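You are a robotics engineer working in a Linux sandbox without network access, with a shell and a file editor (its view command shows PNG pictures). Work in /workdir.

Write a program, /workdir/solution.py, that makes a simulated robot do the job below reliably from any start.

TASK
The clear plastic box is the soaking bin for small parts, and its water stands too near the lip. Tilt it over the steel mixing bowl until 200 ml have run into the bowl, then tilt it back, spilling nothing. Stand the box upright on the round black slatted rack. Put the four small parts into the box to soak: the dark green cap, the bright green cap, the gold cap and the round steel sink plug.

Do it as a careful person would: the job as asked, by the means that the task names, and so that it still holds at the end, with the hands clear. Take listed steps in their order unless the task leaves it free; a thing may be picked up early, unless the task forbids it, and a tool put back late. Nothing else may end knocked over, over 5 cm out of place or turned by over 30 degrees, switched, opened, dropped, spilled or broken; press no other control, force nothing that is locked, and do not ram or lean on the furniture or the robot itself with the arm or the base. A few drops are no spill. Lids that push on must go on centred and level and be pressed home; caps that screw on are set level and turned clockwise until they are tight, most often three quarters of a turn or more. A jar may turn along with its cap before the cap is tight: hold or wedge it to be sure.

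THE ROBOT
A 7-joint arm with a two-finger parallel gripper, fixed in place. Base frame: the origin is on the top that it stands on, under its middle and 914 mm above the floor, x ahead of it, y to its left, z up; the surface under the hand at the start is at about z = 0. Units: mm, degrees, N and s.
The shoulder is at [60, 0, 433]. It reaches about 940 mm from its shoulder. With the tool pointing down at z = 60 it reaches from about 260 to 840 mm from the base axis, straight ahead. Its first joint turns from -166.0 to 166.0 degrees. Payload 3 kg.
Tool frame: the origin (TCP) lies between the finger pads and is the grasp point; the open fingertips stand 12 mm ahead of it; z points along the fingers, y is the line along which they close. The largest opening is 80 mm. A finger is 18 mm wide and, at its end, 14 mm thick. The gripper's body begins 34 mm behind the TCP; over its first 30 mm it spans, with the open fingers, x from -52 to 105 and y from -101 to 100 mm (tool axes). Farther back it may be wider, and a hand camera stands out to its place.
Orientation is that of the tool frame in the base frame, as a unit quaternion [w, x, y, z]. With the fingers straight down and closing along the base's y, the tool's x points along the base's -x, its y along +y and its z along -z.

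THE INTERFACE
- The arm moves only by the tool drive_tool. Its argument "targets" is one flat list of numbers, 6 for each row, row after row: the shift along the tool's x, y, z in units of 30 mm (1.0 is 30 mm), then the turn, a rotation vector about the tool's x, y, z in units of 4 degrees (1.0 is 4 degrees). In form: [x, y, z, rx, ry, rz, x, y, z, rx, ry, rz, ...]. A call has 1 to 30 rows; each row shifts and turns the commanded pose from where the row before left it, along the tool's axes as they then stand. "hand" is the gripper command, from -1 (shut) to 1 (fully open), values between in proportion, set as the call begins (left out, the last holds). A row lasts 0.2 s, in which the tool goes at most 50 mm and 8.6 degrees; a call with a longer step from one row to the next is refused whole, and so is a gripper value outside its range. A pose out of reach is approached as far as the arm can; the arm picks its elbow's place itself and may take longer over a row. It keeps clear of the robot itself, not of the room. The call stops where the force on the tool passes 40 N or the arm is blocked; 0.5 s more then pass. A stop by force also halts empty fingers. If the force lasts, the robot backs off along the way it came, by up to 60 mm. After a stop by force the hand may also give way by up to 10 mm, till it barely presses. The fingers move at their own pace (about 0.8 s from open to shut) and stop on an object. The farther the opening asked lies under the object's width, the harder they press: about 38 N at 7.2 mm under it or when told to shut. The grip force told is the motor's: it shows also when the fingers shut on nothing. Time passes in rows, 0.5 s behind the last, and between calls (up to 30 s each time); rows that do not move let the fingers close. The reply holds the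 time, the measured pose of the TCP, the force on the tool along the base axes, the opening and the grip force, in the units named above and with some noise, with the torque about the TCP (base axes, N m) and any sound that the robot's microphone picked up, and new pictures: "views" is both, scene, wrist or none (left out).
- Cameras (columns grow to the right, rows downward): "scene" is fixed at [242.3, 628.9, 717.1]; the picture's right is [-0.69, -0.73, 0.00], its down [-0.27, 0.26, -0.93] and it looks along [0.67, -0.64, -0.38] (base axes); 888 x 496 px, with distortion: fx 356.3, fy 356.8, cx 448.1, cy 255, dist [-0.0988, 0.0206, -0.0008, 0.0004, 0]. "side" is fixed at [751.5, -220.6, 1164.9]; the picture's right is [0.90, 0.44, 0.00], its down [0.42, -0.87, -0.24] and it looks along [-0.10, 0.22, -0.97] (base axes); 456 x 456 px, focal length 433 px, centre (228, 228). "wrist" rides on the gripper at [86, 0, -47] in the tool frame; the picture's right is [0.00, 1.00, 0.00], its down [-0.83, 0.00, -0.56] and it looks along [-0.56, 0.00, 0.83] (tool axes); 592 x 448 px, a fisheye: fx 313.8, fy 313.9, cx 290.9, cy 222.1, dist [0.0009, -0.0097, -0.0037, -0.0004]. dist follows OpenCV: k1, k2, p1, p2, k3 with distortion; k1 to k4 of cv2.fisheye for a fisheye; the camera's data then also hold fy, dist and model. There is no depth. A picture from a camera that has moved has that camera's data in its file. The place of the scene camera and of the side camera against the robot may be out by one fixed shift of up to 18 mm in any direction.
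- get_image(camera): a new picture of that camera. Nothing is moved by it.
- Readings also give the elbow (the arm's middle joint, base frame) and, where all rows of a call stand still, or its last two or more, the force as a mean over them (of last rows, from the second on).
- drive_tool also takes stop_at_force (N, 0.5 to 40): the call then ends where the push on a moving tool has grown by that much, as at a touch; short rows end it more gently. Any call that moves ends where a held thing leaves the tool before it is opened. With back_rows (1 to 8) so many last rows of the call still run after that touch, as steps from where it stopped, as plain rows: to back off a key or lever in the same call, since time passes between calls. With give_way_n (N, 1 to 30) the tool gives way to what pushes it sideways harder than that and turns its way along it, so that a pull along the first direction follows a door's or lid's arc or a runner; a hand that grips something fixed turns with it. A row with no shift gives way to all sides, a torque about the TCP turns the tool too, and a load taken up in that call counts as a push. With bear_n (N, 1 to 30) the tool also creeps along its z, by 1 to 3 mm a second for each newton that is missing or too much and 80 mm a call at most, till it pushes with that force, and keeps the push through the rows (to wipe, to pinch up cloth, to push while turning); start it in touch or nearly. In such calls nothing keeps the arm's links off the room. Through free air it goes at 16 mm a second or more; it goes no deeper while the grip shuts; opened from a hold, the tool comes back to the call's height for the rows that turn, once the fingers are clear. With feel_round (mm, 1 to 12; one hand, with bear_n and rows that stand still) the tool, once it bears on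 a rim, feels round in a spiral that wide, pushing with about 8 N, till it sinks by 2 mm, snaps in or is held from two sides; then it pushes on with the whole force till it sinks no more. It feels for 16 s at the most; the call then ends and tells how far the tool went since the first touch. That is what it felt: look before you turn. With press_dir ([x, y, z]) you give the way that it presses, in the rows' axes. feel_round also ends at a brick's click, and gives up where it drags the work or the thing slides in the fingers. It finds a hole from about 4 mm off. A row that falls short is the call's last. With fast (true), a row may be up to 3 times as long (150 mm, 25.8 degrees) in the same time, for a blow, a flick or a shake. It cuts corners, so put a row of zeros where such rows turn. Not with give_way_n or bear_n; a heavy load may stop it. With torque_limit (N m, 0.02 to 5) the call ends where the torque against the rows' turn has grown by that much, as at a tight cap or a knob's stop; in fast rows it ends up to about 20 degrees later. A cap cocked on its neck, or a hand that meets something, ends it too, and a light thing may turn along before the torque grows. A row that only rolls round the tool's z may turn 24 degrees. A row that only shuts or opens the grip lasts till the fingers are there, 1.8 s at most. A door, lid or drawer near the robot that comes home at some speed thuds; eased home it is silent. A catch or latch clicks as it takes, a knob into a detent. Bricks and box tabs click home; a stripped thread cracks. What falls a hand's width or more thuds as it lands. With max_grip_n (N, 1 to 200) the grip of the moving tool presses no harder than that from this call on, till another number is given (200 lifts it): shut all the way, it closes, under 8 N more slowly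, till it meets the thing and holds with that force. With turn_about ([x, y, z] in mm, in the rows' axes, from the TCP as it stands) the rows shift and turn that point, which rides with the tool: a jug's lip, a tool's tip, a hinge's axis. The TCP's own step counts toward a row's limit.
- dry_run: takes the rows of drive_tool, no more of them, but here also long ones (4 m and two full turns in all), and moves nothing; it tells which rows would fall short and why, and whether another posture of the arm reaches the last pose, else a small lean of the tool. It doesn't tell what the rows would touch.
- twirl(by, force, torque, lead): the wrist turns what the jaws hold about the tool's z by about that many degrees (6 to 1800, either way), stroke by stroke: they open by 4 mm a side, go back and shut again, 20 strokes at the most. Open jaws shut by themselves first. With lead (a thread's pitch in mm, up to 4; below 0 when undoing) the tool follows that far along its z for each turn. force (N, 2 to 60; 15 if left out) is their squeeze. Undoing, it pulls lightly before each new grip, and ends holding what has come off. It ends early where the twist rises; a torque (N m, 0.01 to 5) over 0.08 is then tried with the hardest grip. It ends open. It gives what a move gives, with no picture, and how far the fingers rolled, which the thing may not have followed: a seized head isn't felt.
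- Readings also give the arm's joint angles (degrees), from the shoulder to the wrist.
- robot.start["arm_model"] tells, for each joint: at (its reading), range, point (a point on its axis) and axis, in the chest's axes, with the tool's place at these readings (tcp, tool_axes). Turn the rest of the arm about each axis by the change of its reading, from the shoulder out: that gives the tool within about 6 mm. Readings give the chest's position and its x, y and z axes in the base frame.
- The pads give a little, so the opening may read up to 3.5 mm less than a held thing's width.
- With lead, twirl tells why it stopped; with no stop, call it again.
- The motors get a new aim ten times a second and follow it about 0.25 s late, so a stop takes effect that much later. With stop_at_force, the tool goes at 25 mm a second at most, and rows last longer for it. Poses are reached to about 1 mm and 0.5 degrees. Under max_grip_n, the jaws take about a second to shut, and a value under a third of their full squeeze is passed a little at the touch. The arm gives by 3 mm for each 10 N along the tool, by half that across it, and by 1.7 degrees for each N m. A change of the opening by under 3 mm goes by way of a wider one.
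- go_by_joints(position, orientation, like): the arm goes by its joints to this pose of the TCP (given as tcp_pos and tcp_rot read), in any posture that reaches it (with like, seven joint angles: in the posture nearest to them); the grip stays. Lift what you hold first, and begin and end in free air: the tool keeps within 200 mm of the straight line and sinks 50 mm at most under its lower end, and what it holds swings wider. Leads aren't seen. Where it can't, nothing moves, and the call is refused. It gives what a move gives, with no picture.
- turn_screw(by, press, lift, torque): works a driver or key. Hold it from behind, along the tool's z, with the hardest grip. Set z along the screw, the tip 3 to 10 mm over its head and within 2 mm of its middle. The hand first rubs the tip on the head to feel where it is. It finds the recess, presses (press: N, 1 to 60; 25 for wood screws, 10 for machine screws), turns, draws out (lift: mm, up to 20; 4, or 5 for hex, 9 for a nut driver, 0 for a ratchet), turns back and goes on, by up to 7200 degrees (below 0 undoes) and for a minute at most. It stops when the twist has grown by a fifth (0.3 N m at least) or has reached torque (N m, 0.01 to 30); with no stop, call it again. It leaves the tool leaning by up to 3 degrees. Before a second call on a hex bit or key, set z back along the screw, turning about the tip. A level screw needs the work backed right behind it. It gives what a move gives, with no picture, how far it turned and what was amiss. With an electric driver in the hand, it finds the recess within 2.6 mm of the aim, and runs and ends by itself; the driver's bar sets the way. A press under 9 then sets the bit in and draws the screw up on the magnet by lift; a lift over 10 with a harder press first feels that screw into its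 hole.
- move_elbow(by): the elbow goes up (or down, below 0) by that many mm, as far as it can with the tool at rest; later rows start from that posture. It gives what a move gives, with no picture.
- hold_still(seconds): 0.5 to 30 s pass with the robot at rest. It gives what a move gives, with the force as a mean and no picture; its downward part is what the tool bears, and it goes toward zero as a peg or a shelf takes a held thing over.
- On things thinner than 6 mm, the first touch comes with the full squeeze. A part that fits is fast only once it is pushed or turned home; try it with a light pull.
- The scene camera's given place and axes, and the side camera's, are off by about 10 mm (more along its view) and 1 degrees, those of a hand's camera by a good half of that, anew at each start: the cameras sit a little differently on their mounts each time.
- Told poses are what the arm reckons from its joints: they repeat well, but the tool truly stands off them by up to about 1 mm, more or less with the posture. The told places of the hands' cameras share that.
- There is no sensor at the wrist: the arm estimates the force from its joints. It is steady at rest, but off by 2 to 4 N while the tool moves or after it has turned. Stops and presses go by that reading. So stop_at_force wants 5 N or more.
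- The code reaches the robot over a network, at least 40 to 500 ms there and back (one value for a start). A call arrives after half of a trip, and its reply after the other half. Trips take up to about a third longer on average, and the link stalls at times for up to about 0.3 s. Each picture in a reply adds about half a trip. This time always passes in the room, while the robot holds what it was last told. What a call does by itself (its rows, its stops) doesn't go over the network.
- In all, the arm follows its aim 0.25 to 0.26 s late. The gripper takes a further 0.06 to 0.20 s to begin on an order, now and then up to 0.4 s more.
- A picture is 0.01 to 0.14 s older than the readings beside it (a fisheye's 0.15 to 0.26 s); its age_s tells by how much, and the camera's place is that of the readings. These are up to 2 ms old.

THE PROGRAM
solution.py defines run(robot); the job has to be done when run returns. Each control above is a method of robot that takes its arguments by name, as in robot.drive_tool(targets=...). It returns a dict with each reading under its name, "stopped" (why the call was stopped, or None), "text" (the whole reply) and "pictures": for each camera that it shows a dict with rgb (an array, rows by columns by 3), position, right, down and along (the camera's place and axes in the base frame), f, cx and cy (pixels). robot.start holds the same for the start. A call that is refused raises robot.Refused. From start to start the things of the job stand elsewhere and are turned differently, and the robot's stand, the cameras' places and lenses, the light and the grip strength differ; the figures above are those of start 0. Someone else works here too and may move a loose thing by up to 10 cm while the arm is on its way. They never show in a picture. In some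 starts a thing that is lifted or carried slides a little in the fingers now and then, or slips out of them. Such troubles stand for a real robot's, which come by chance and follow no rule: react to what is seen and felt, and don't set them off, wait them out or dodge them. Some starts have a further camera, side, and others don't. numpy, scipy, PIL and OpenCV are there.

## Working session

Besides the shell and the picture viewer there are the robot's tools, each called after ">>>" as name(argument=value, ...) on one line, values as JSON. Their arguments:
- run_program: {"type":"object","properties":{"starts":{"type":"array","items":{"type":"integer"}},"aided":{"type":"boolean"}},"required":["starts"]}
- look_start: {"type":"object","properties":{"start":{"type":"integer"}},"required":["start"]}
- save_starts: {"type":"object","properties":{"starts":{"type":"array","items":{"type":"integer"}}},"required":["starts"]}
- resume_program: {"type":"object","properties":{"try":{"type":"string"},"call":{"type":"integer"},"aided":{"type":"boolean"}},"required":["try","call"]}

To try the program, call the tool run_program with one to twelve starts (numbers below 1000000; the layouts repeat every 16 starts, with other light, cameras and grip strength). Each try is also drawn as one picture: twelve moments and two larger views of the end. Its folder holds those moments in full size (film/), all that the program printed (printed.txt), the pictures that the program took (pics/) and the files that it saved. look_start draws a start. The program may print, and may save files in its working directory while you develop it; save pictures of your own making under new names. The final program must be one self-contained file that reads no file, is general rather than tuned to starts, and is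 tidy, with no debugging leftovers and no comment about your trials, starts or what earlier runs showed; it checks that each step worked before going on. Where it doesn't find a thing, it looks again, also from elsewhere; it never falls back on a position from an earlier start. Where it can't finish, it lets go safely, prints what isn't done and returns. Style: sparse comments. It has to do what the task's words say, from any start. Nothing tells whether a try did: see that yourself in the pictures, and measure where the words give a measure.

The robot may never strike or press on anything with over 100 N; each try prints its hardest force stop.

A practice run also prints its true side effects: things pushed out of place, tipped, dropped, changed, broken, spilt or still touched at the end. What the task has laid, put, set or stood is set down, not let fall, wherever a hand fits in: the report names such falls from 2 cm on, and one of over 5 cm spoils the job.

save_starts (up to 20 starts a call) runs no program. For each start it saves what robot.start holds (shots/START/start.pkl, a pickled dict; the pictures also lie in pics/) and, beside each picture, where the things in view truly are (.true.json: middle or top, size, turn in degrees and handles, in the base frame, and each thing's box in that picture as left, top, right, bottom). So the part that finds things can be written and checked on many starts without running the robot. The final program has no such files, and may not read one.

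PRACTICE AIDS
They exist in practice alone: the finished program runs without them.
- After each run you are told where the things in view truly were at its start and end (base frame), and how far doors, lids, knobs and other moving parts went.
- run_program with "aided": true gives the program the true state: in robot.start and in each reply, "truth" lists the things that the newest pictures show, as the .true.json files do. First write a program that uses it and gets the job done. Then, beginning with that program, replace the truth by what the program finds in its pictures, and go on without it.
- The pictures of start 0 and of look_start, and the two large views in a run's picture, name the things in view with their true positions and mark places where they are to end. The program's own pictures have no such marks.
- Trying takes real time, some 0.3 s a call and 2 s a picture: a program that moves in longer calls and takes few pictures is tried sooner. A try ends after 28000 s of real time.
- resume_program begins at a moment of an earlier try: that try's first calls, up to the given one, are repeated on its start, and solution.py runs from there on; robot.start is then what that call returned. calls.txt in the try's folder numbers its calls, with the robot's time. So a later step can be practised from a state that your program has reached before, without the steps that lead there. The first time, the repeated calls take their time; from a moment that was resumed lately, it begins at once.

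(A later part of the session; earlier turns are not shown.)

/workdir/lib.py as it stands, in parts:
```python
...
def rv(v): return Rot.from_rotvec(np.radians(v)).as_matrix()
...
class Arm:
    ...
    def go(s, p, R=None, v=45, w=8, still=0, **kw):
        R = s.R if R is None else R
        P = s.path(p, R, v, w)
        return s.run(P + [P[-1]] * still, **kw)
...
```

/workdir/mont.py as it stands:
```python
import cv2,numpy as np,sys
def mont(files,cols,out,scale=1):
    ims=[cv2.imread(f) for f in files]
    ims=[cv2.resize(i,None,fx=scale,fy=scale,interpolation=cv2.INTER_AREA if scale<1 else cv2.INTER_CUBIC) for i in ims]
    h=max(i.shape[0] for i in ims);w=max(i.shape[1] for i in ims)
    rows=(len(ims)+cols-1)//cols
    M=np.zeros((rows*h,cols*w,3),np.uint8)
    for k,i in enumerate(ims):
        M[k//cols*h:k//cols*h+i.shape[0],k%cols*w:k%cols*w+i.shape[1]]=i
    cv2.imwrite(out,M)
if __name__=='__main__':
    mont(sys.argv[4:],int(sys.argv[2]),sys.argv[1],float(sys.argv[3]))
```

>>> run_program(starts=[0], aided=true)

```text
start 0: the program ran to its end; ended at 33 s after 15 calls; force stops 0; side effects: none; picture: runs/002_start0/film.png
truly, at the start (base frame, mm): food box middle [666.0, -204.0, 30.0], turned 171.0 degrees; steel mixing bowl middle [967.0, -53.0, 63.0], turned -94.0 degrees; trivet middle [360.0, -136.0, 9.0], turned 15.0 degrees; green bottle cap middle [720.0, 0.0, 8.0], turned -180.0 degrees; plug middle [614.0, -22.0, 14.0], turned 32.0 degrees; lid middle [500.0, 10.0, 10.0], turned -180.0 degrees; lid middle [400.0, 20.0, 9.0], turned -180.0 degrees; kataifi pastry strip middle [521.0, -592.0, 126.0]; kataifi pastry strip middle [521.0, -589.0, 114.0]; kataifi pastry strip middle [566.0, -593.0, 128.0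]; white enamel bowl middle [125.0, -265.0, 39.0], turned -180.0 degrees; kataifi pastry strip middle [562.0, -601.0, 117.0]
truly, at the end (base frame, mm): food box middle [666.0, -204.0, 30.0], turned 171.0 degrees; steel mixing bowl middle [967.0, -53.0, 63.0], turned -94.0 degrees; trivet middle [360.0, -136.0, 9.0], turned 15.0 degrees; green bottle cap middle [720.0, 0.0, 8.0], turned -180.0 degrees; plug middle [614.0, -22.0, 14.0], turned 32.0 degrees; lid middle [500.0, 10.0, 10.0], turned -180.0 degrees; lid middle [400.0, 20.0, 9.0], turned -180.0 degrees; white enamel bowl middle [125.0, -265.0, 39.0], turned -180.0 degrees; peeled shrimp middle [106.0, -468.0, 19.0]; peeled shrimp middle [141.0, -487.0, 13.0]; lemon middle [-60.0, -240.0, 29.0], turned -150.0 degrees; peeled shrimp middle [76.0, -448.0, 13.0]; glass bowl middle [90.0, -500.0, 41.0], turned 180.0 degrees
llow a turn about the tool's z of: [160.0, -240.0]
chest position: [-0.0, 0.0, 433.0]
chest axes: [[1.0, 0.0, 0.0], [0.0, 1.0, 0.0], [0.0, 0.0, 1.0]]
[512.9  10.   70.5] time: 22.5
tcp_pos: [512.9, 10.5, 71.3]
tcp_rot: [0.001, 0.0, 1.0, 0.001]
wrist_force: [0.4, 1.8, -0.1]
mean force: [-0.63, 0.58, 0.17]
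ft_torque: [-0.21, -0.12, 0.25]
grip_width: 80.0
gripper_force: 0.1
joint angles: [17.9, 34.6, -9.6, 138.3, 37.6, 9.2, -27.3]
elbow: [299.0, 62.9, 647.1]
joints allow a turn about the tool's z of: [170.0, -260.0]
chest position: [-0.0, 0.0, 433.0]
chest axes: [[1.0, 0.0, 0.0], [0.0, 1.0, 0.0], [0.0, 0.0, 1.0]]
[412.9  20.   69.5] time: 24.3
tcp_pos: [413.7, 20.5, 69.7]
tcp_rot: [0.001, 0.0, 1.0, 0.001]
wrist_force: [-0.6, 0.5, -0.9]
mean force: [-1.31, 0.51, -0.38]
ft_torque: [0.0, -0.25, 0.34]
grip_width: 80.0
gripper_force: 0.1
joint angles: [5.0, 30.4, 7.7, 153.5, 45.0, -5.4, -33.2]
elbow: [289.1, 30.9, 664.2]
joints allow a turn about the tool's z of: [180.0, -270.0]
chest position: [-0.0, 0.0, 433.0]
chest axes: [[1.0, 0.0, 0.0], [0.0, 1.0, 0.0], [0.0, 0.0, 1.0]]
[732.9   0.   68.5] time: 27.1
tcp_pos: [733.1, 0.6, 68.9]
tcp_rot: [0.001, 0.0, 1.0, 0.001]
wrist_force: [-0.4, 0.9, 0.0]
mean force: [0.57, 0.76, -0.17]
ft_torque: [-0.08, -0.11, 0.26]
grip_width: 80.0
gripper_force: 0.1
joint angles: [18.0, 57.0, -19.7, 91.2, 28.4, 36.8, -16.4]
elbow: [361.0, 68.2, 539.8]
joints allow a turn about the tool's z of: [150.0, -230.0]
chest position: [-0.0, 0.0, 433.0]
chest axes: [[1.0, 0.0, 0.0], [0.0, 1.0, 0.0], [0.0, 0.0, 1.0]]
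[589.2 -22.   86.9] time: 29.0
tcp_pos: [589.5, -22.0, 87.7]
tcp_rot: [0.174, 0.002, 0.985, 0.0]
wrist_force: [1.6, 0.0, 0.3]
mean force: [0.38, 0.72, 0.79]
ft_torque: [0.1, 0.36, 0.18]
grip_width: 80.0
gripper_force: 0.0
joint angles: [-12.7, 40.6, 17.5, 132.6, 42.1, -16.2, -43.9]
elbow: [324.1, -34.0, 622.1]
joints allow a turn about the tool's z of: [210.0, -290.0]
chest position: [-0.0, 0.0, 433.0]
chest axes: [[1.0, 0.0, 0.0], [0.0, 1.0, 0.0], [0.0, 0.0, 1.0]]
[ 322.2 -136.   143.9] time: 32.9
tcp_pos: [322.6, -135.8, 143.8]
tcp_rot: [0.0, -0.001, 1.0, 0.002]
wrist_force: [-0.1, 1.5, 0.1]
mean force: [-0.25, 0.73, -0.02]
ft_torque: [-0.08, -0.06, 0.38]
grip_width: 80.0
gripper_force: 0.1
joint angles: [-10.7, 8.8, -6.0, 169.9, 38.3, 1.9, -55.1]
elbow: [186.0, -32.0, 733.1]
joints allow a turn about the tool's z of: [200.0, -230.0]
chest position: [-0.0, 0.0, 433.0]
chest axes: [[1.0, 0.0, 0.0], [0.0, 1.0, 0.0], [0.0, 0.0, 1.0]]
```

```bash
cd /workdir; ls -R runs/002_start0 | head -70; cat runs/002_start0/calls.txt | cut -c1-200; grep -v -e chest -e elbow runs/002_start0/printed.txt | cut -c1-300 | head -70; python3 mont.py v/a.png 3 1 $(ls runs/002_start0/pics/*wrist.png | tail -12)
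```

```text
runs/002_start0:
calls.txt
film
film.png
pics
printed.txt
solution.py

runs/002_start0/film:
00_0s.png
01_7s.png
02_7s.png
03_13s.png
04_13s.png
05_21s.png
06_21s.png
07_27s.png
08_27s.png
09_33s.png
10_33s.png
11_33s.png

runs/002_start0/pics:
000_scene.json
000_scene.png
000_side.json
000_side.png
000_wrist.json
000_wrist.png
001_wrist.json
001_wrist.png
002_wrist.json
002_wrist.png
003_wrist.json
003_wrist.png
005_wrist.json
005_wrist.png
007_wrist.json
007_wrist.png
009_wrist.json
009_wrist.png
011_wrist.json
011_wrist.png
013_wrist.json
013_wrist.png
014_wrist.json
014_wrist.png
015_wrist.json
015_wrist.png
017_wrist.json
017_wrist.png
019_wrist.json
019_wrist.png
1 3.1 s drive_tool
2 4.3 s drive_tool
3 6.8 s drive_tool
4 8.6 s drive_tool
5 10.0 s drive_tool
6 13.5 s drive_tool
7 15.5 s drive_tool
8 17.1 s drive_tool
9 20.8 s drive_tool
10 22.5 s drive_tool
11 24.3 s drive_tool
12 27.1 s drive_tool
13 29.0 s drive_tool
14 30.4 s drive_tool
15 32.9 s drive_tool
<class 'list'> [{'name': 'food box', 'centre': [666.0, -204.0, 30.0], 'size': [162.0, 90.0, 61.0], 'yaw': 171.0, 'tilt': 0, 'foot_top_z': [0.0, 61.0]}, {'name': 'steel mixing bowl', 'centre': [967.0, -53.0, 63.0], 'size': [260.0, 256.0, 125.0], 'yaw': -94.0, 'tilt': 0, 'foot_top_z': [0.0, 125.0]}, {
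[ 709.5 -210.9  192.9] time: 3.1
tcp_pos: [705.7, -210.2, 194.3]
tcp_rot: [-0.288, 0.073, 0.955, 0.024]
wrist_force: [-0.1, -0.4, -0.8]
ft_torque: [-0.1, 0.1, 0.33]
grip_width: 80.0
gripper_force: 0.0
joint angles: [-9.0, 78.1, -27.6, 27.6, 20.3, 110.2, -13.4]
out of reach, approached as far as the arm can: row 9 (row 9: the arm is stretched; short by 4.0 mm and 0.0 degrees)
joints allow a turn about the tool's z of: [130.0, -200.0]
STOP None 32.699677753130594 time: 4.3
tcp_pos: [703.9, -210.2, 145.1]
tcp_rot: [-0.287, 0.074, 0.955, 0.022]
wrist_force: [-1.8, -0.9, -1.0]
ft_torque: [0.22, -0.24, 0.37]
grip_width: 80.0
gripper_force: 0.0
joint angles: [-10.7, 81.1, -21.2, 27.9, 15.2, 105.5, -11.8]
out of reach, approached as far as the arm can: row 2 (row 2: the arm is stretched; short by 30.0 mm and 0.0 degrees)
joints allow a turn about the tool's z of: [130.0, -200.0]
[ 709.8 -210.9  112.9] time: 4.3
tcp_pos: [703.9, -210.2, 145.1]
tcp_rot: [-0.287, 0.074, 0.955, 0.022]
wrist_force: [-1.8, -0.9, -1.0]
ft_torque: [0.22, -0.24, 0.37]
grip_width: 80.0
gripper_force: 0.0
joint angles: [-10.7, 81.1, -21.2, 27.9, 15.2, 105.5, -11.8]
out of reach, approached as far as the arm can: row 2 (row 2: the arm is stretched; short by 30.0 mm and 0.0 degrees)
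joints allow a turn about the tool's z of: [130.0, -200.0]
[ 645.4 -200.7  140.1] time: 6.8
tcp_pos: [645.9, -200.3, 140.0]
tcp_rot: [-0.001, 0.079, 0.997, 0.0]
wrist_force: [0.4, -1.7, -0.5]
mean force: [-0.12, -1.2, -0.09]
ft_torque: [0.05, 0.03, 0.46]
grip_width: 80.0
gripper_force: 0.1
joint angles: [13.5, 45.0, -33.1, 108.1, 38.4, 38.6, -33.9]
joints allow a turn about the tool's z of: [160.0, -230.0]
[ 585.4 -191.2  143.8] time: 8.6
tcp_pos: [585.4, -191.2, 143.7]
tcp_rot: [0.174, 0.079, 0.981, -0.014]
wrist_force: [2.1, -1.5, 0.3]
mean force: [0.23, 0.07, 0.28]
ft_torque: [0.09, 0.18, 0.31]
grip_width: 80.0
gripper_force: 0.1
joint angles: [-4.5, 32.4, -7.5, 126.4, 73.4, 4.5, -73.5]
joints allow a turn about the tool's z of: [190.0, -250.0]
[ 669.3 -183.4  140.1] time: 13.5
tcp_pos: [669.4, -184.0, 140.2]
tcp_rot: [0.001, 0.761, 0.649, 0.003]
wrist_force: [1.8, -4.1, -0.1]
mean force: [0.84, -3.83, 0.33]
ft_torque: [0.39, 0.12, 0.44]
grip_width: 80.0
gripper_force: 0.0
joint angles: [22.6, 52.1, -42.6, 103.0, 49.4, 45.2, 52.9]
joints allow a turn about the tool's z of: [70.0, -320.0]
[ 680.3 -113.9  136.3] time: 15.5
tcp_pos: [680.7, -114.0, 136.2]
tcp_rot: [0.139, 0.743, 0.634, -0.164]
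wrist_force: [1.5, -3.5, 1.7]
mean force: [1.05, -3.87, 1.0]
ft_torque: [0.29, 0.06, 0.4]
grip_width: 80.0
gripper_force: 0.0
joint angles: [44.8, 64.6, -54.7, 103.6, 37.2, 42.6, 77.4]
```

View /workdir/v/a.png

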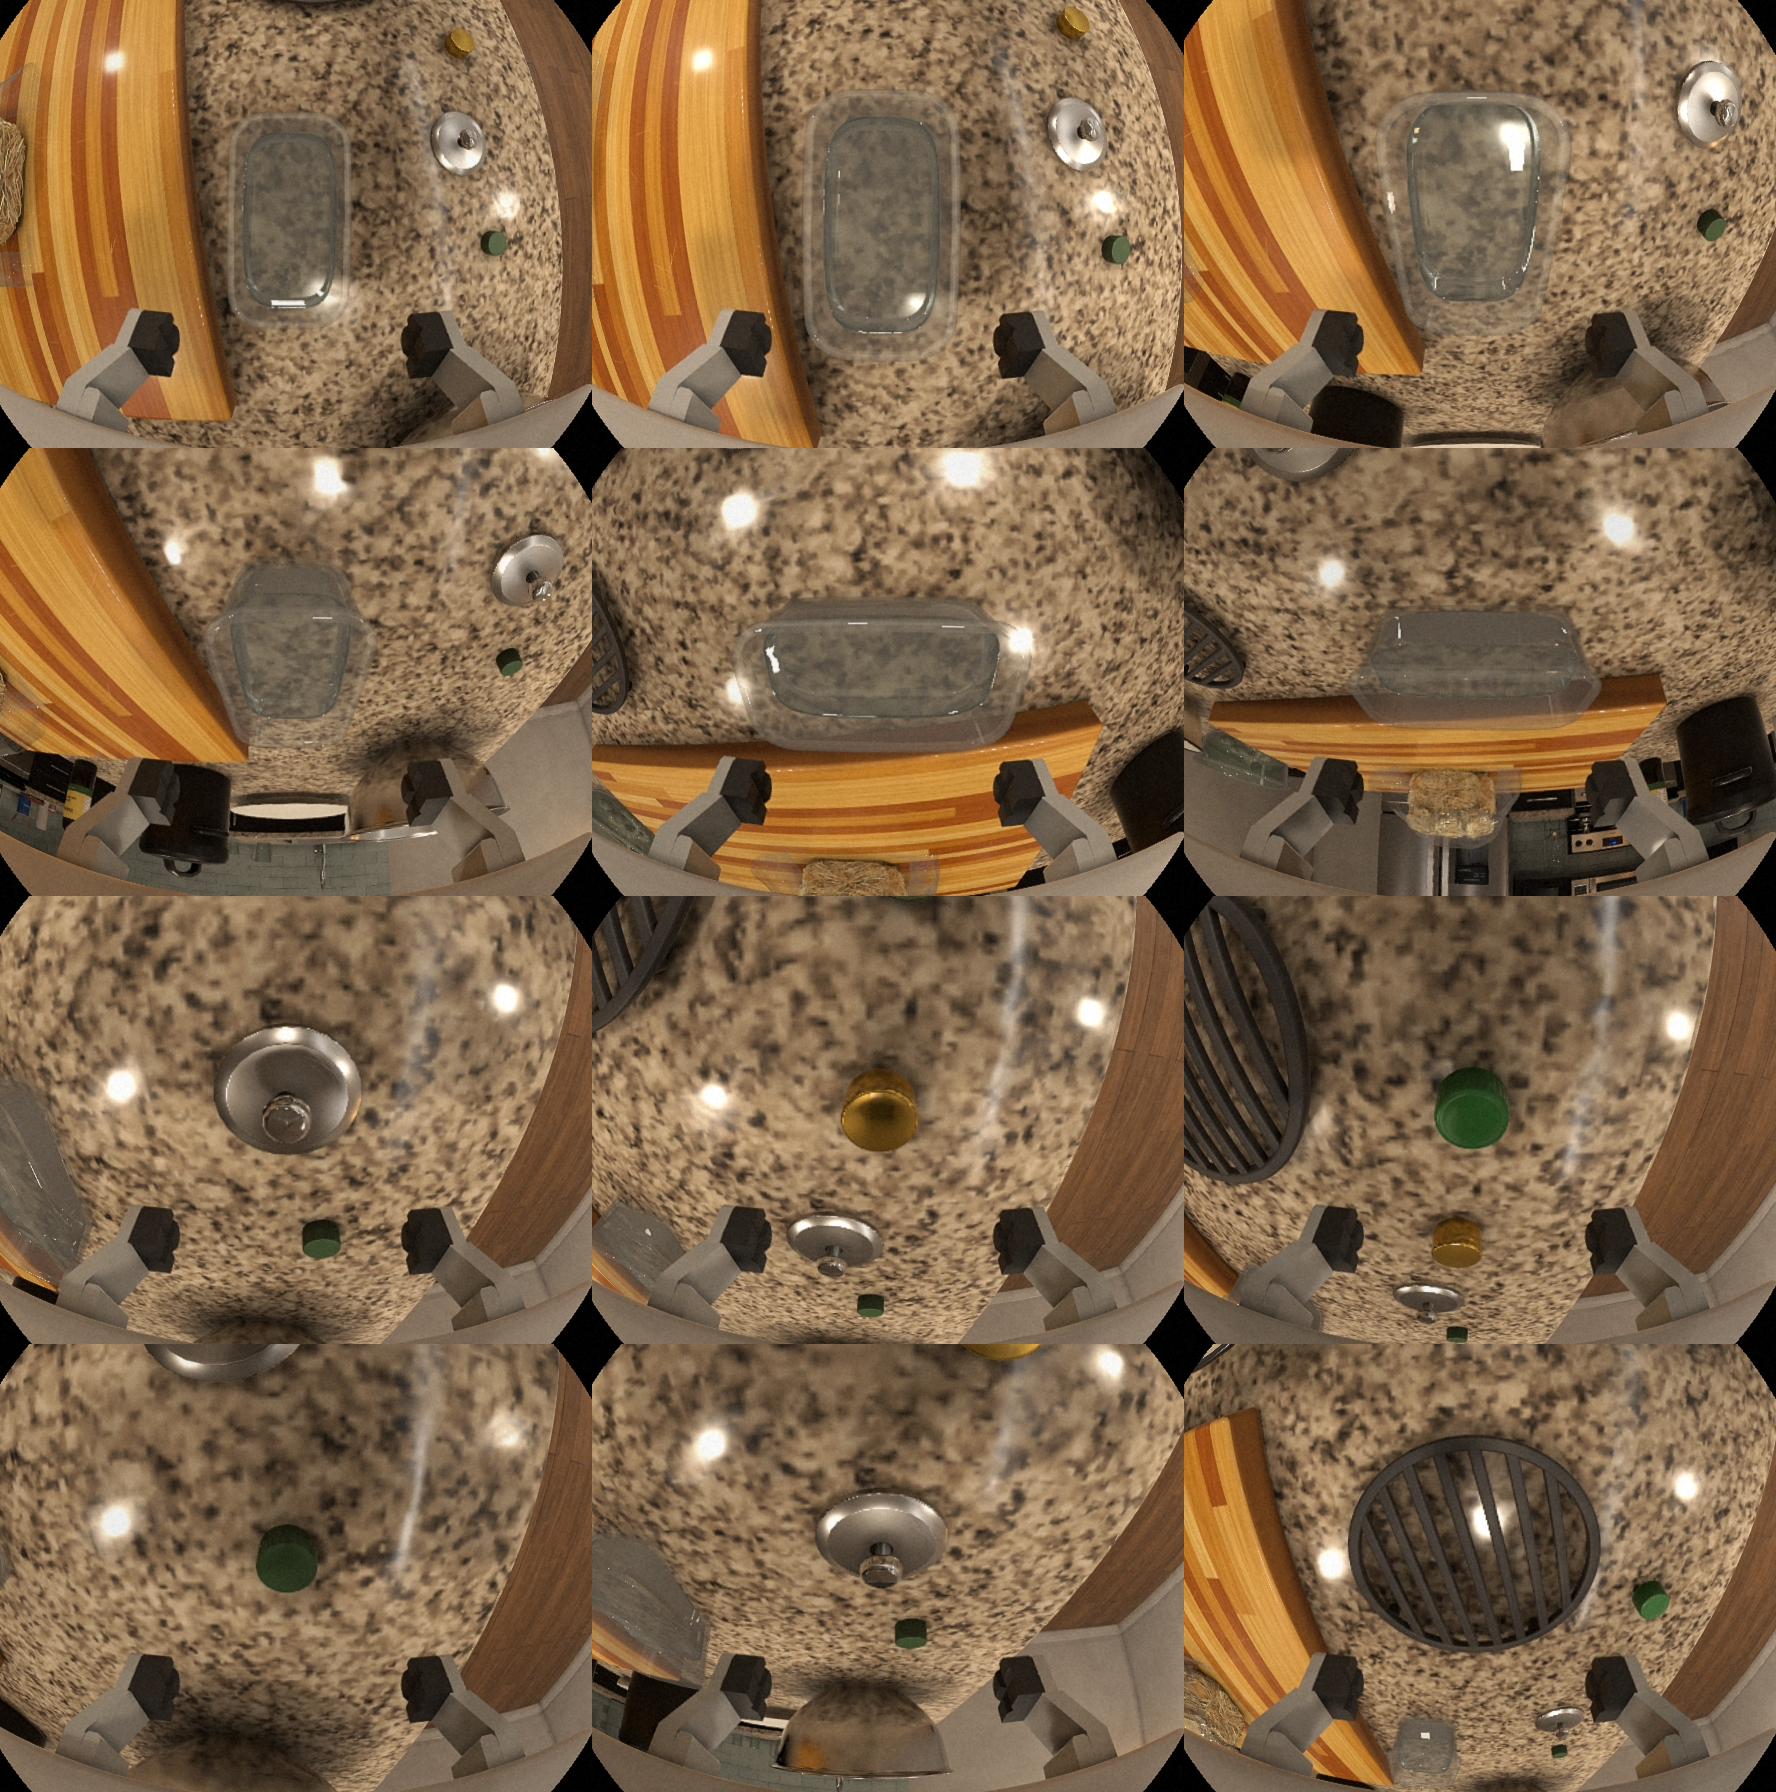

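```bash
cd /workdir; cat > cam.py <<'E'
import numpy as np, cv2, json
def loadpic(f):
    p=json.load(open(f[:-4]+'.json'))
    for k in ('position','right','down','along'): p[k]=np.array(p[k],float)
    p['rgb']=cv2.imread(f)[:,:,::-1].copy()
    return p
def project(p,X):
    X=np.asarray(X,float)-p['position']
    x,y,z=X@p['right'],X@p['down'],X@p['along']
    d=p.get('dist')
    if p.get('model')=='fisheye':
        r=np.hypot(x,y)+1e-9; t=np.arctan2(r,z); t2=t*t
        s=t*(1+t2*(d[0]+t2*(d[1]+t2*(d[2]+t2*d[3]))))/r
        u,v=x*s,y*s
    else:
        u,v=x/z,y/z
        if d is not None:
            r2=u*u+v*v; k=1+r2*(d[0]+r2*(d[1]+r2*d[4]))
            u,v=u*k+2*d[2]*u*v+d[3]*(r2+2*u*u), v*k+d[2]*(r2+2*v*v)+2*d[3]*u*v
    return np.stack([p['cx']+p['f']*u,p['cy']+p.get('fy',p['f'])*v],-1)
def ortho(p,c,yaw,z,hx,hy,res):
    a=np.radians(yaw); ex=np.array([np.cos(a),np.sin(a),0]); ey=np.array([-np.sin(a),np.cos(a),0])
    xs=np.arange(-hx,hx+1e-6,res); ys=np.arange(hy,-hy-1e-6,-res)
    X=np.array([c[0],c[1],z])+xs[None,:,None]*ex+ys[:,None,None]*ey
    uv=project(p,X).astype(np.float32)
    return cv2.remap(p['rgb'],uv[...,0],uv[...,1],cv2.INTER_CUBIC)
E
cat > t.py <<'E'
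from cam import *
rows=[]
for n in (2,3,5,7,9):
    p=loadpic(f'runs/002_start0/pics/{n:03d}_wrist.png')
    r=[]
    for z in (61,40,0):
        o=ortho(p,[666,-204],171,z,100,60,1/3).copy()
        o=np.clip((o.astype(float)-50)*2,0,255).astype(np.uint8)
        for x in range(0,601,30): cv2.line(o,(x,176),(x,184),(255,0,0),1)
        for y in range(0,361,30): cv2.line(o,(296,y),(304,y),(255,0,0),1)
        r.append(o)
    rows.append(np.hstack(r))
cv2.imwrite('v/a.png',np.vstack(rows)[:,:,::-1])
E
python3 t.py
```

```text
(no output)
```

View /workdir/v/a.png

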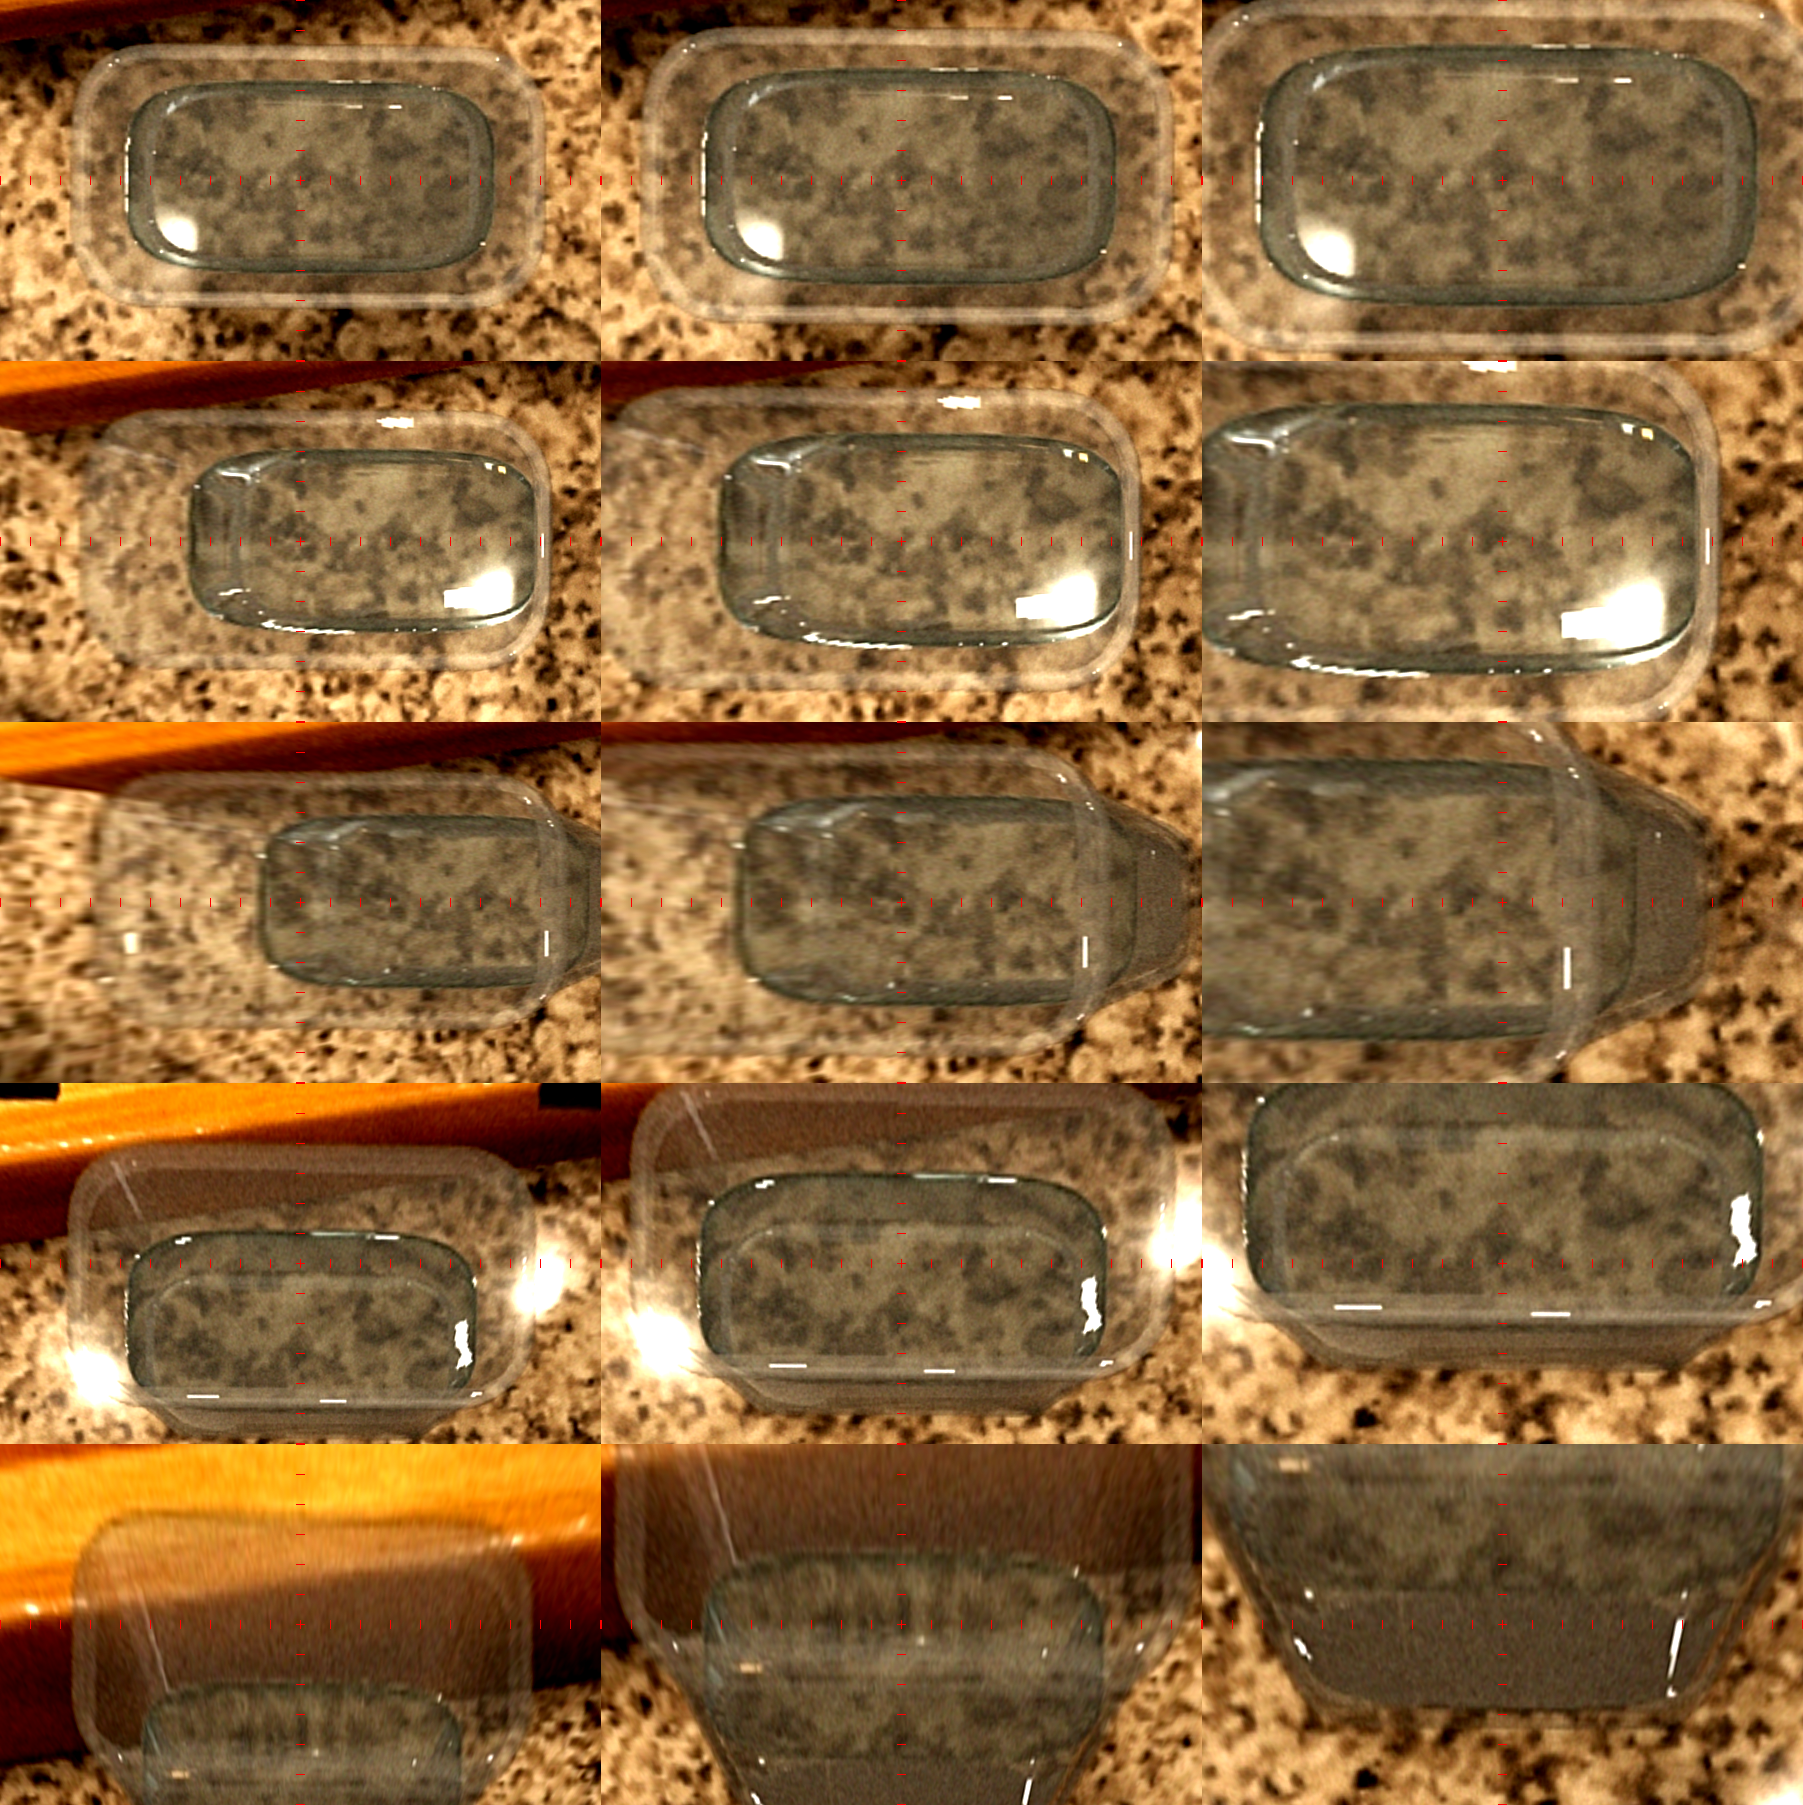

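```bash
cd /workdir; cat > e2.py <<'E'
def run(robot):
    a = Arm(robot)
    T = robot.start['truth']
    g = lambda n: [t for t in T if t['name'] == n]
    b = g('food box')[0]; c = np.array(b['centre'])
    az = np.degrees(np.arctan2(c[1], c[0] - 60))
    yaw = az + (b['yaw'] - az + 30) % 180 - 30
    B = rv([0, 0, yaw])
    R = B @ rv([6, 0, 0]) @ np.diag([-1.0, 1, -1])
    print(R.round(2))
    p = np.array([c[0], c[1], 0]) + B @ np.array([0, 39.5, 45])
    def rep(tag, o):
        print(tag, o['time'], o['tcp_pos'], 'F', o['wrist_force'], o.get('mean force'), 'T', o['ft_torque'], o['grip_width'], o['gripper_force'], o['joint angles'], [(t['centre'], t['yaw'], t['tilt'], t['foot_top_z']) for t in o.get('truth', []) if t['name'] == 'food box'])
    def weigh(tag):
        a.go(p + [0, 0, 80], v=10, still=2)
        o = a.go(p + [0, 0, 120], v=10, still=2, views='wrist'); rep(tag, o)
        for i in range(3):
            o = robot.hold_still(seconds=3); rep('  hold', o)
        return o
    a.go(p + [0, 0, 120], R, hand=0)
    o = weigh('empty'); print(o['text'], list(o))
    weigh('empty')
    o = a.go(p, v=15, still=2, views='both'); rep('at', o)
    o = a.go(p, still=6, hand=-1, views='both'); rep('shut', o)
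    print(o['truth'])
    o = a.go(p + [0, 0, 20], v=4, still=2, views='both'); rep('up', o)
    weigh('full')
    weigh('full')
    a.go(p + [0, 0, 20], v=15)
    for k in range(6):
        o = a.go(p + [0, 0, 8 - 2 * k], v=4, still=4); rep('down', o)
    o = a.go(a.p, still=6, hand=0, views='wrist'); rep('open', o)
    weigh('empty')
E
cat lib.py e2.py > solution.py
```

```text
(no output)
```

>>> run_program(starts=[4], aided=true)

```text
start 4: the program ran to its end; ended at 113 s after 37 calls; force stops 0; side effects: none; picture: runs/003_start4/film.png
truly, at the start (base frame, mm): food box middle [607.0, -184.0, 30.0], turned -98.0 degrees; steel mixing bowl middle [878.0, -116.0, 63.0], turned -89.0 degrees; trivet middle [356.0, -157.0, 9.0], turned -89.0 degrees; green bottle cap middle [620.0, 0.0, 8.0], turned -180.0 degrees; plug middle [362.0, 101.0, 14.0], turned -12.0 degrees; lid middle [400.0, 10.0, 10.0], turned -180.0 degrees; lid middle [300.0, 20.0, 9.0], turned -180.0 degrees; kataifi pastry strip middle [421.0, -592.0, 126.0]; kataifi pastry strip middle [421.0, -589.0, 114.0]; kataifi pastry strip middle [466.0, -593.0, 128.0]; kataifi pastry strip middle [462.0, -601.0, 117.0]; kataifi pastry strip middle [510.0, -602.0, 126.0]; kataifi pastry strip middle [509.0, -601.0, 114.0]; clear plastic bag middle [463.0, -599.0, 88.0]; butcher block board middle [440.0, -515.0, 19.0], turned 180.0 degrees; kataifi pastry bundle middle [465.0, -595.0, 74.0]
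truly, at the end (base frame, mm): food box middle [592.0, -181.0, 30.0], turned -98.0 degrees; steel mixing bowl middle [878.0, -116.0, 63.0], turned -89.0 degrees; trivet middle [356.0, -157.0, 9.0], turned -89.0 degrees; green bottle cap middle [620.0, 0.0, 8.0], turned -180.0 degrees; plug middle [362.0, 101.0, 14.0], turned -12.0 degrees; lid middle [400.0, 10.0, 10.0], turned -180.0 degrees; lid middle [300.0, 20.0, 9.0], turned -180.0 degrees; butcher block board middle [440.0, -515.0, 19.0], turned 180.0 degrees; kataifi pastry strip middle [509.0, -601.0, 114.0]; kataifi pastry strip middle [510.0, -602.0, 126.0]; kataifi pastry strip middle [466.0, -593.0, 128.0]; kataifi pastry strip middle [462.0, -601.0, 117.0]; clear plastic bag middle [463.0, -599.0, 88.0]; kataifi pastry bundle middle [465.0, -595.0, 74.0]; kataifi pastry strip middle [421.0, -589.0, 114.0]; kataifi pastry strip middle [421.0, -592.0, 126.0]
 46.2] F [-5.0, 2.5, 11.9] [-5.22, 2.36, 12.11] T [-0.3, -0.99, 0.18] 5.0 35.1 [-27.9, 44.3, 6.8, 119.4, -16.3, 21.4, -89.5] [([606.0, -183.0, 31.0], -98.0, 1, [0.0, 62.0])]
down 93.0 [567.9, -178.6, 44.9] F [-7.0, 3.1, 13.8] [-7.07, 3.05, 14.13] T [-0.23, -1.12, 0.2] 5.3 34.6 [-27.8, 44.4, 6.8, 119.3, -16.3, 21.4, -89.5] [([606.0, -183.0, 30.0], -98.0, 0, [0.0, 61.0])]
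STOP None 7.015264332450423 time: 95.4
tcp_pos: [570.4, -179.3, 49.5]
tcp_rot: [-0.013, -0.657, 0.753, 0.016]
wrist_force: [0.5, 2.8, 0.1]
mean force: [-0.02, 2.75, 1.39]
ft_torque: [-0.36, -0.31, 0.14]
grip_width: 40.0
gripper_force: 0.1
joint angles: [-28.2, 43.8, 6.9, 120.3, -16.5, 19.3, -89.6]
elbow: [309.0, -123.2, 605.1]
out of reach, approached as far as the arm can: row 1 (row 1: the arm can't take that pose from this posture; short by 0.0 mm and 3.0 degrees)
joints allow a turn about the tool's z of: [260.0, -150.0]
chest position: [-0.0, -0.0, 433.1]
chest axes: [[1.0, 0.0, 0.0], [0.0, 1.0, 0.0], [0.0, 0.0, 1.0]]
open 95.4 [570.4, -179.3, 49.5] F [0.5, 2.8, 0.1] [-0.02, 2.75, 1.39] T [-0.36, -0.31, 0.14] 40.0 0.1 [-28.2, 43.8, 6.9, 120.3, -16.5, 19.3, -89.6] [([593.0, -182.0, 31.0], -98.0, 1, [0.0, 62.0])]
STOP None 12.244571648702504 time: 98.5
tcp_pos: [564.7, -176.8, 113.3]
tcp_rot: [-0.014, -0.657, 0.753, 0.017]
wrist_force: [-0.2, 1.9, 2.3]
mean force: [-0.19, 1.92, 2.44]
ft_torque: [-0.41, -0.46, -0.07]
grip_width: 40.0
gripper_force: 0.2
joint angles: [-30.7, 33.7, 9.9, 125.6, -14.8, 24.3, -90.8]
elbow: [276.2, -111.9, 650.9]
joints allow a turn about the tool's z of: [260.0, -150.0]
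chest position: [-0.0, -0.0, 433.1]
chest axes: [[1.0, 0.0, 0.0], [0.0, 1.0, 0.0], [0.0, 0.0, 1.0]]
empty 101.1 [568.3, -178.5, 164.2] F [0.1, 2.2, 3.2] [0.21, 2.38, 3.03] T [-0.33, -0.32, 0.07] 40.0 0.1 [-32.6, 26.8, 12.4, 126.9, -12.3, 29.9, -92.7] [([592.0, -181.0, 30.0], -98.0, 0, [0.0, 61.0])]
  hold 105.3 [568.3, -178.4, 164.1] F [-0.3, 2.7, 3.3] [-0.14, 2.51, 3.15] T [-0.39, -0.4, 0.08] 40.0 0.0 [-32.6, 26.8, 12.4, 126.9, -12.3, 29.9, -92.7] [([592.0, -181.0, 30.0], -98.0, 0, [0.0, 61.0])]
  hold 109.2 [568.3, -178.4, 164.1] F [-0.6, 2.8, 3.7] [-0.53, 2.79, 3.41] T [-0.42, -0.43, 0.08] 40.0 0.0 [-32.6, 26.8, 12.4, 126.9, -12.3, 29.9, -92.7] [([592.0, -181.0, 30.0], -98.0, 0, [0.0, 61.0])]
  hold 113.1 [568.3, -178.4, 164.1] F [-0.9, 2.9, 3.5] [-0.72, 2.77, 3.76] T [-0.38, -0.45, 0.1] 40.0 0.0 [-32.6, 26.8, 12.4, 126.9, -12.3, 29.9, -92.7] [([592.0, -181.0, 30.0], -98.0, 0, [0.0, 61.0])]
```

```bash
cd /workdir; grep -e '^empty' -e '^  hold' -e '^at' -e '^shut' -e '^up' -e '^full' -e '^down' -e STOP -e 'out of' -e '^\[' runs/003_start4/printed.txt | cut -c1-260; ls runs/003_start4/pics/*.png
```

```text
[[-0.14 -0.98 -0.1 ]
empty 7.3 [567.3, -178.2, 165.6] F [0.2, 2.3, 1.9] [0.48, 2.6, 2.18] T [-0.48, -0.35, 0.09] 40.0 0.0 [-30.9, 27.2, 11.1, 124.7, -10.7, 34.8, -93.7] [([607.0, -184.0, 30.0], -98.0, 0, [0.0, 61.0])]
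  hold 11.4 [567.3, -178.3, 165.6] F [0.0, 2.9, 1.3] [0.12, 2.8, 1.57] T [-0.51, -0.31, 0.1] 40.0 0.1 [-30.9, 27.2, 11.1, 124.7, -10.7, 34.8, -93.7] [([607.0, -184.0, 30.0], -98.0, 0, [0.0, 61.0])]
  hold 15.3 [567.3, -178.3, 165.6] F [0.3, 3.0, 1.4] [0.15, 2.99, 1.25] T [-0.55, -0.3, 0.12] 40.0 0.2 [-30.9, 27.2, 11.1, 124.7, -10.7, 34.8, -93.7] [([607.0, -184.0, 30.0], -98.0, 0, [0.0, 61.0])]
  hold 19.2 [567.3, -178.3, 165.6] F [0.2, 3.8, 1.5] [0.22, 3.4, 1.58] T [-0.62, -0.33, 0.11] 40.0 0.0 [-30.9, 27.2, 11.1, 124.7, -10.7, 34.8, -93.7] [([607.0, -184.0, 30.0], -98.0, 0, [0.0, 61.0])]
empty 23.6 [568.0, -178.4, 165.4] F [1.0, 2.2, 2.3] [0.64, 2.23, 2.17] T [-0.33, -0.37, 0.18] 40.0 0.0 [-30.9, 27.3, 11.2, 124.5, -10.8, 34.9, -93.6] [([607.0, -184.0, 30.0], -98.0, 0, [0.0, 61.0])]
  hold 27.7 [568.0, -178.4, 165.4] F [1.2, 2.6, 2.0] [0.99, 2.19, 2.09] T [-0.35, -0.41, 0.16] 40.0 0.0 [-30.9, 27.3, 11.2, 124.5, -10.8, 34.9, -93.7] [([607.0, -184.0, 30.0], -98.0, 0, [0.0, 61.0])]
  hold 31.7 [568.0, -178.4, 165.4] F [1.4, 3.1, 1.9] [1.26, 3.04, 1.92] T [-0.38, -0.37, 0.22] 40.0 0.1 [-30.9, 27.3, 11.2, 124.5, -10.8, 34.9, -93.6] [([607.0, -184.0, 30.0], -98.0, 0, [0.0, 61.0])]
  hold 35.6 [568.0, -178.4, 165.4] F [1.3, 3.4, 1.9] [1.26, 3.27, 1.85] T [-0.42, -0.42, 0.28] 40.0 0.1 [-30.9, 27.3, 11.2, 124.5, -10.8, 34.9, -93.6] [([607.0, -184.0, 30.0], -98.0, 0, [0.0, 61.0])]
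at 38.5 [568.0, -178.2, 45.3] F [0.2, 3.5, 1.1] [-0.41, 3.54, 0.98] T [-0.52, -0.51, 0.29] 40.0 0.1 [-27.7, 44.5, 6.9, 118.3, -15.1, 23.9, -90.4] [([607.0, -184.0, 30.0], -98.0, 0, [0.0, 61.0])]
shut 41.8 [570.1, -179.2, 48.8] F [1.1, 2.6, 7.7] [0.28, 2.64, 6.36] T [-0.52, -0.87, 0.12] 4.7 35.0 [-27.5, 44.0, 6.6, 118.9, -15.4, 22.6, -90.0] [([607.0, -184.0, 32.0], -98.0, 3, [0.0, 65.0])]
[{'name': 'food box', 'centre': [607.0, -184.0, 32.0], 'size': [162.0, 90.0, 61.0], 'yaw': -98.0, 'tilt': 3, 'foot_top_z': [0.0, 65.0]}, {'name': 'steel mixing bowl', 'centre': [878.0, -116.0, 63.0], 'size': [260.0, 256.0, 125.0], 'yaw': -89.0, 'tilt': 0, 'foo
up 44.5 [568.2, -178.0, 65.7] F [-0.7, 1.9, -1.9] [-0.71, 1.93, -1.66] T [-0.4, -0.34, 0.06] 2.8 35.3 [-27.9, 41.5, 7.4, 119.5, -14.9, 26.0, -90.4] [([603.0, -182.0, 44.0], -98.0, 11, [5.0, 82.0])]
full 49.6 [568.7, -178.2, 164.8] F [-0.1, 3.5, -1.6] [0.02, 3.42, -1.59] T [-0.38, -0.38, 0.07] 2.8 35.1 [-30.9, 27.5, 11.3, 124.2, -11.4, 35.3, -92.9] [([603.0, -182.0, 143.0], -98.0, 11, [104.0, 181.0])]
  hold 53.8 [568.7, -178.2, 164.8] F [0.1, 3.3, -1.9] [0.05, 3.4, -1.88] T [-0.4, -0.38, 0.12] 2.8 34.6 [-30.9, 27.5, 11.3, 124.2, -11.4, 35.3, -92.9] [([603.0, -182.0, 143.0], -98.0, 11, [104.0, 181.0])]
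  hold 57.7 [568.7, -178.2, 164.8] F [-0.3, 3.5, -2.4] [-0.07, 3.45, -2.17] T [-0.38, -0.38, 0.11] 2.8 35.1 [-30.9, 27.5, 11.3, 124.2, -11.4, 35.3, -92.9] [([603.0, -182.0, 143.0], -98.0, 11, [104.0, 181.0])]
  hold 61.6 [568.7, -178.2, 164.8] F [-0.3, 3.5, -2.6] [-0.2, 3.62, -2.43] T [-0.44, -0.38, 0.14] 2.8 34.8 [-30.9, 27.5, 11.3, 124.2, -11.4, 35.3, -92.9] [([603.0, -182.0, 143.0], -98.0, 11, [104.0, 181.0])]
full 66.0 [568.4, -178.2, 164.9] F [0.4, 1.7, -2.6] [0.49, 2.01, -2.4] T [-0.38, -0.27, 0.18] 2.8 35.0 [-31.0, 27.5, 11.3, 124.2, -11.4, 35.3, -92.9] [([603.0, -182.0, 143.0], -98.0, 11, [105.0, 181.0])]
  hold 70.2 [568.4, -178.1, 164.8] F [-0.1, 1.8, -2.3] [-0.08, 1.92, -2.32] T [-0.38, -0.36, 0.2] 2.8 35.2 [-31.0, 27.5, 11.3, 124.3, -11.4, 35.3, -92.9] [([603.0, -182.0, 143.0], -98.0, 11, [104.0, 181.0])]
  hold 74.1 [568.4, -178.1, 164.8] F [0.2, 2.5, -2.5] [0.19, 2.39, -2.33] T [-0.49, -0.31, 0.26] 2.8 34.9 [-31.0, 27.5, 11.3, 124.3, -11.5, 35.3, -92.9] [([603.0, -182.0, 143.0], -98.0, 11, [104.0, 181.0])]
  hold 78.1 [568.4, -178.1, 164.8] F [0.2, 2.4, -2.5] [0.27, 2.53, -2.34] T [-0.54, -0.29, 0.28] 2.8 34.8 [-31.0, 27.5, 11.3, 124.3, -11.5, 35.3, -92.9] [([603.0, -182.0, 143.0], -98.0, 11, [104.0, 181.0])]
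down 82.8 [569.6, -179.1, 56.9] F [-2.8, 2.2, 8.5] [-2.82, 2.53, 8.79] T [-0.3, -0.57, 0.29] 2.8 35.5 [-28.1, 42.8, 7.3, 119.4, -15.8, 23.6, -89.8] [([605.0, -183.0, 36.0], -98.0, 9, [-1.0, 73.0])]
STOP None 5.899057334970948 time: 84.7
down 84.7 [569.9, -179.2, 56.5] F [-3.6, 2.4, 10.2] [-3.45, 2.67, 9.85] T [-0.39, -0.69, 0.18] 2.8 35.1 [-28.1, 42.9, 7.2, 119.5, -15.9, 23.2, -89.8] [([605.0, -183.0, 36.0], -98.0, 9, [-1.0, 73.0])]
down 86.9 [568.4, -178.7, 49.7] F [-1.8, 2.0, 11.6] [-1.8, 1.75, 11.67] T [-0.44, -0.77, 0.24] 4.3 35.0 [-28.0, 43.8, 7.0, 119.5, -16.1, 21.9, -89.6] [([605.0, -183.0, 32.0], -98.0, 3, [-1.0, 65.0])]
down 89.0 [568.3, -178.6, 48.0] F [-3.7, 2.5, 12.1] [-3.52, 2.41, 12.08] T [-0.41, -0.9, 0.21] 4.7 35.1 [-27.9, 44.0, 6.9, 119.5, -16.2, 21.6, -89.5] [([605.0, -183.0, 32.0], -98.0, 2, [0.0, 64.0])]
down 91.0 [567.9, -178.6, 46.2] F [-5.0, 2.5, 11.9] [-5.22, 2.36, 12.11] T [-0.3, -0.99, 0.18] 5.0 35.1 [-27.9, 44.3, 6.8, 119.4, -16.3, 21.4, -89.5] [([606.0, -183.0, 31.0], -98.0, 1, [0.0, 62.0])]
down 93.0 [567.9, -178.6, 44.9] F [-7.0, 3.1, 13.8] [-7.07, 3.05, 14.13] T [-0.23, -1.12, 0.2] 5.3 34.6 [-27.8, 44.4, 6.8, 119.3, -16.3, 21.4, -89.5] [([606.0, -183.0, 30.0], -98.0, 0, [0.0, 61.0])]
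STOP None 7.015264332450423 time: 95.4
out of reach, approached as far as the arm can: row 1 (row 1: the arm can't take that pose from this posture; short by 0.0 mm and 3.0 degrees)
STOP None 12.244571648702504 time: 98.5
empty 101.1 [568.3, -178.5, 164.2] F [0.1, 2.2, 3.2] [0.21, 2.38, 3.03] T [-0.33, -0.32, 0.07] 40.0 0.1 [-32.6, 26.8, 12.4, 126.9, -12.3, 29.9, -92.7] [([592.0, -181.0, 30.0], -98.0, 0, [0.0, 61.0])]
  hold 105.3 [568.3, -178.4, 164.1] F [-0.3, 2.7, 3.3] [-0.14, 2.51, 3.15] T [-0.39, -0.4, 0.08] 40.0 0.0 [-32.6, 26.8, 12.4, 126.9, -12.3, 29.9, -92.7] [([592.0, -181.0, 30.0], -98.0, 0, [0.0, 61.0])]
  hold 109.2 [568.3, -178.4, 164.1] F [-0.6, 2.8, 3.7] [-0.53, 2.79, 3.41] T [-0.42, -0.43, 0.08] 40.0 0.0 [-32.6, 26.8, 12.4, 126.9, -12.3, 29.9, -92.7] [([592.0, -181.0, 30.0], -98.0, 0, [0.0, 61.0])]
  hold 113.1 [568.3, -178.4, 164.1] F [-0.9, 2.9, 3.5] [-0.72, 2.77, 3.76] T [-0.38, -0.45, 0.1] 40.0 0.0 [-32.6, 26.8, 12.4, 126.9, -12.3, 29.9, -92.7] [([592.0, -181.0, 30.0], -98.0, 0, [0.0, 61.0])]
runs/003_start4/pics/000_scene.png
runs/003_start4/pics/000_side.png
runs/003_start4/pics/000_wrist.png
runs/003_start4/pics/004_wrist.png
runs/003_start4/pics/011_wrist.png
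runs/003_start4/pics/017_scene.png
runs/003_start4/pics/017_wrist.png
runs/003_start4/pics/018_scene.png
runs/003_start4/pics/018_wrist.png
runs/003_start4/pics/019_scene.png
runs/003_start4/pics/019_wrist.png
runs/003_start4/pics/021_wrist.png
runs/003_start4/pics/029_wrist.png
runs/003_start4/pics/044_wrist.png
runs/003_start4/pics/047_wrist.png
```

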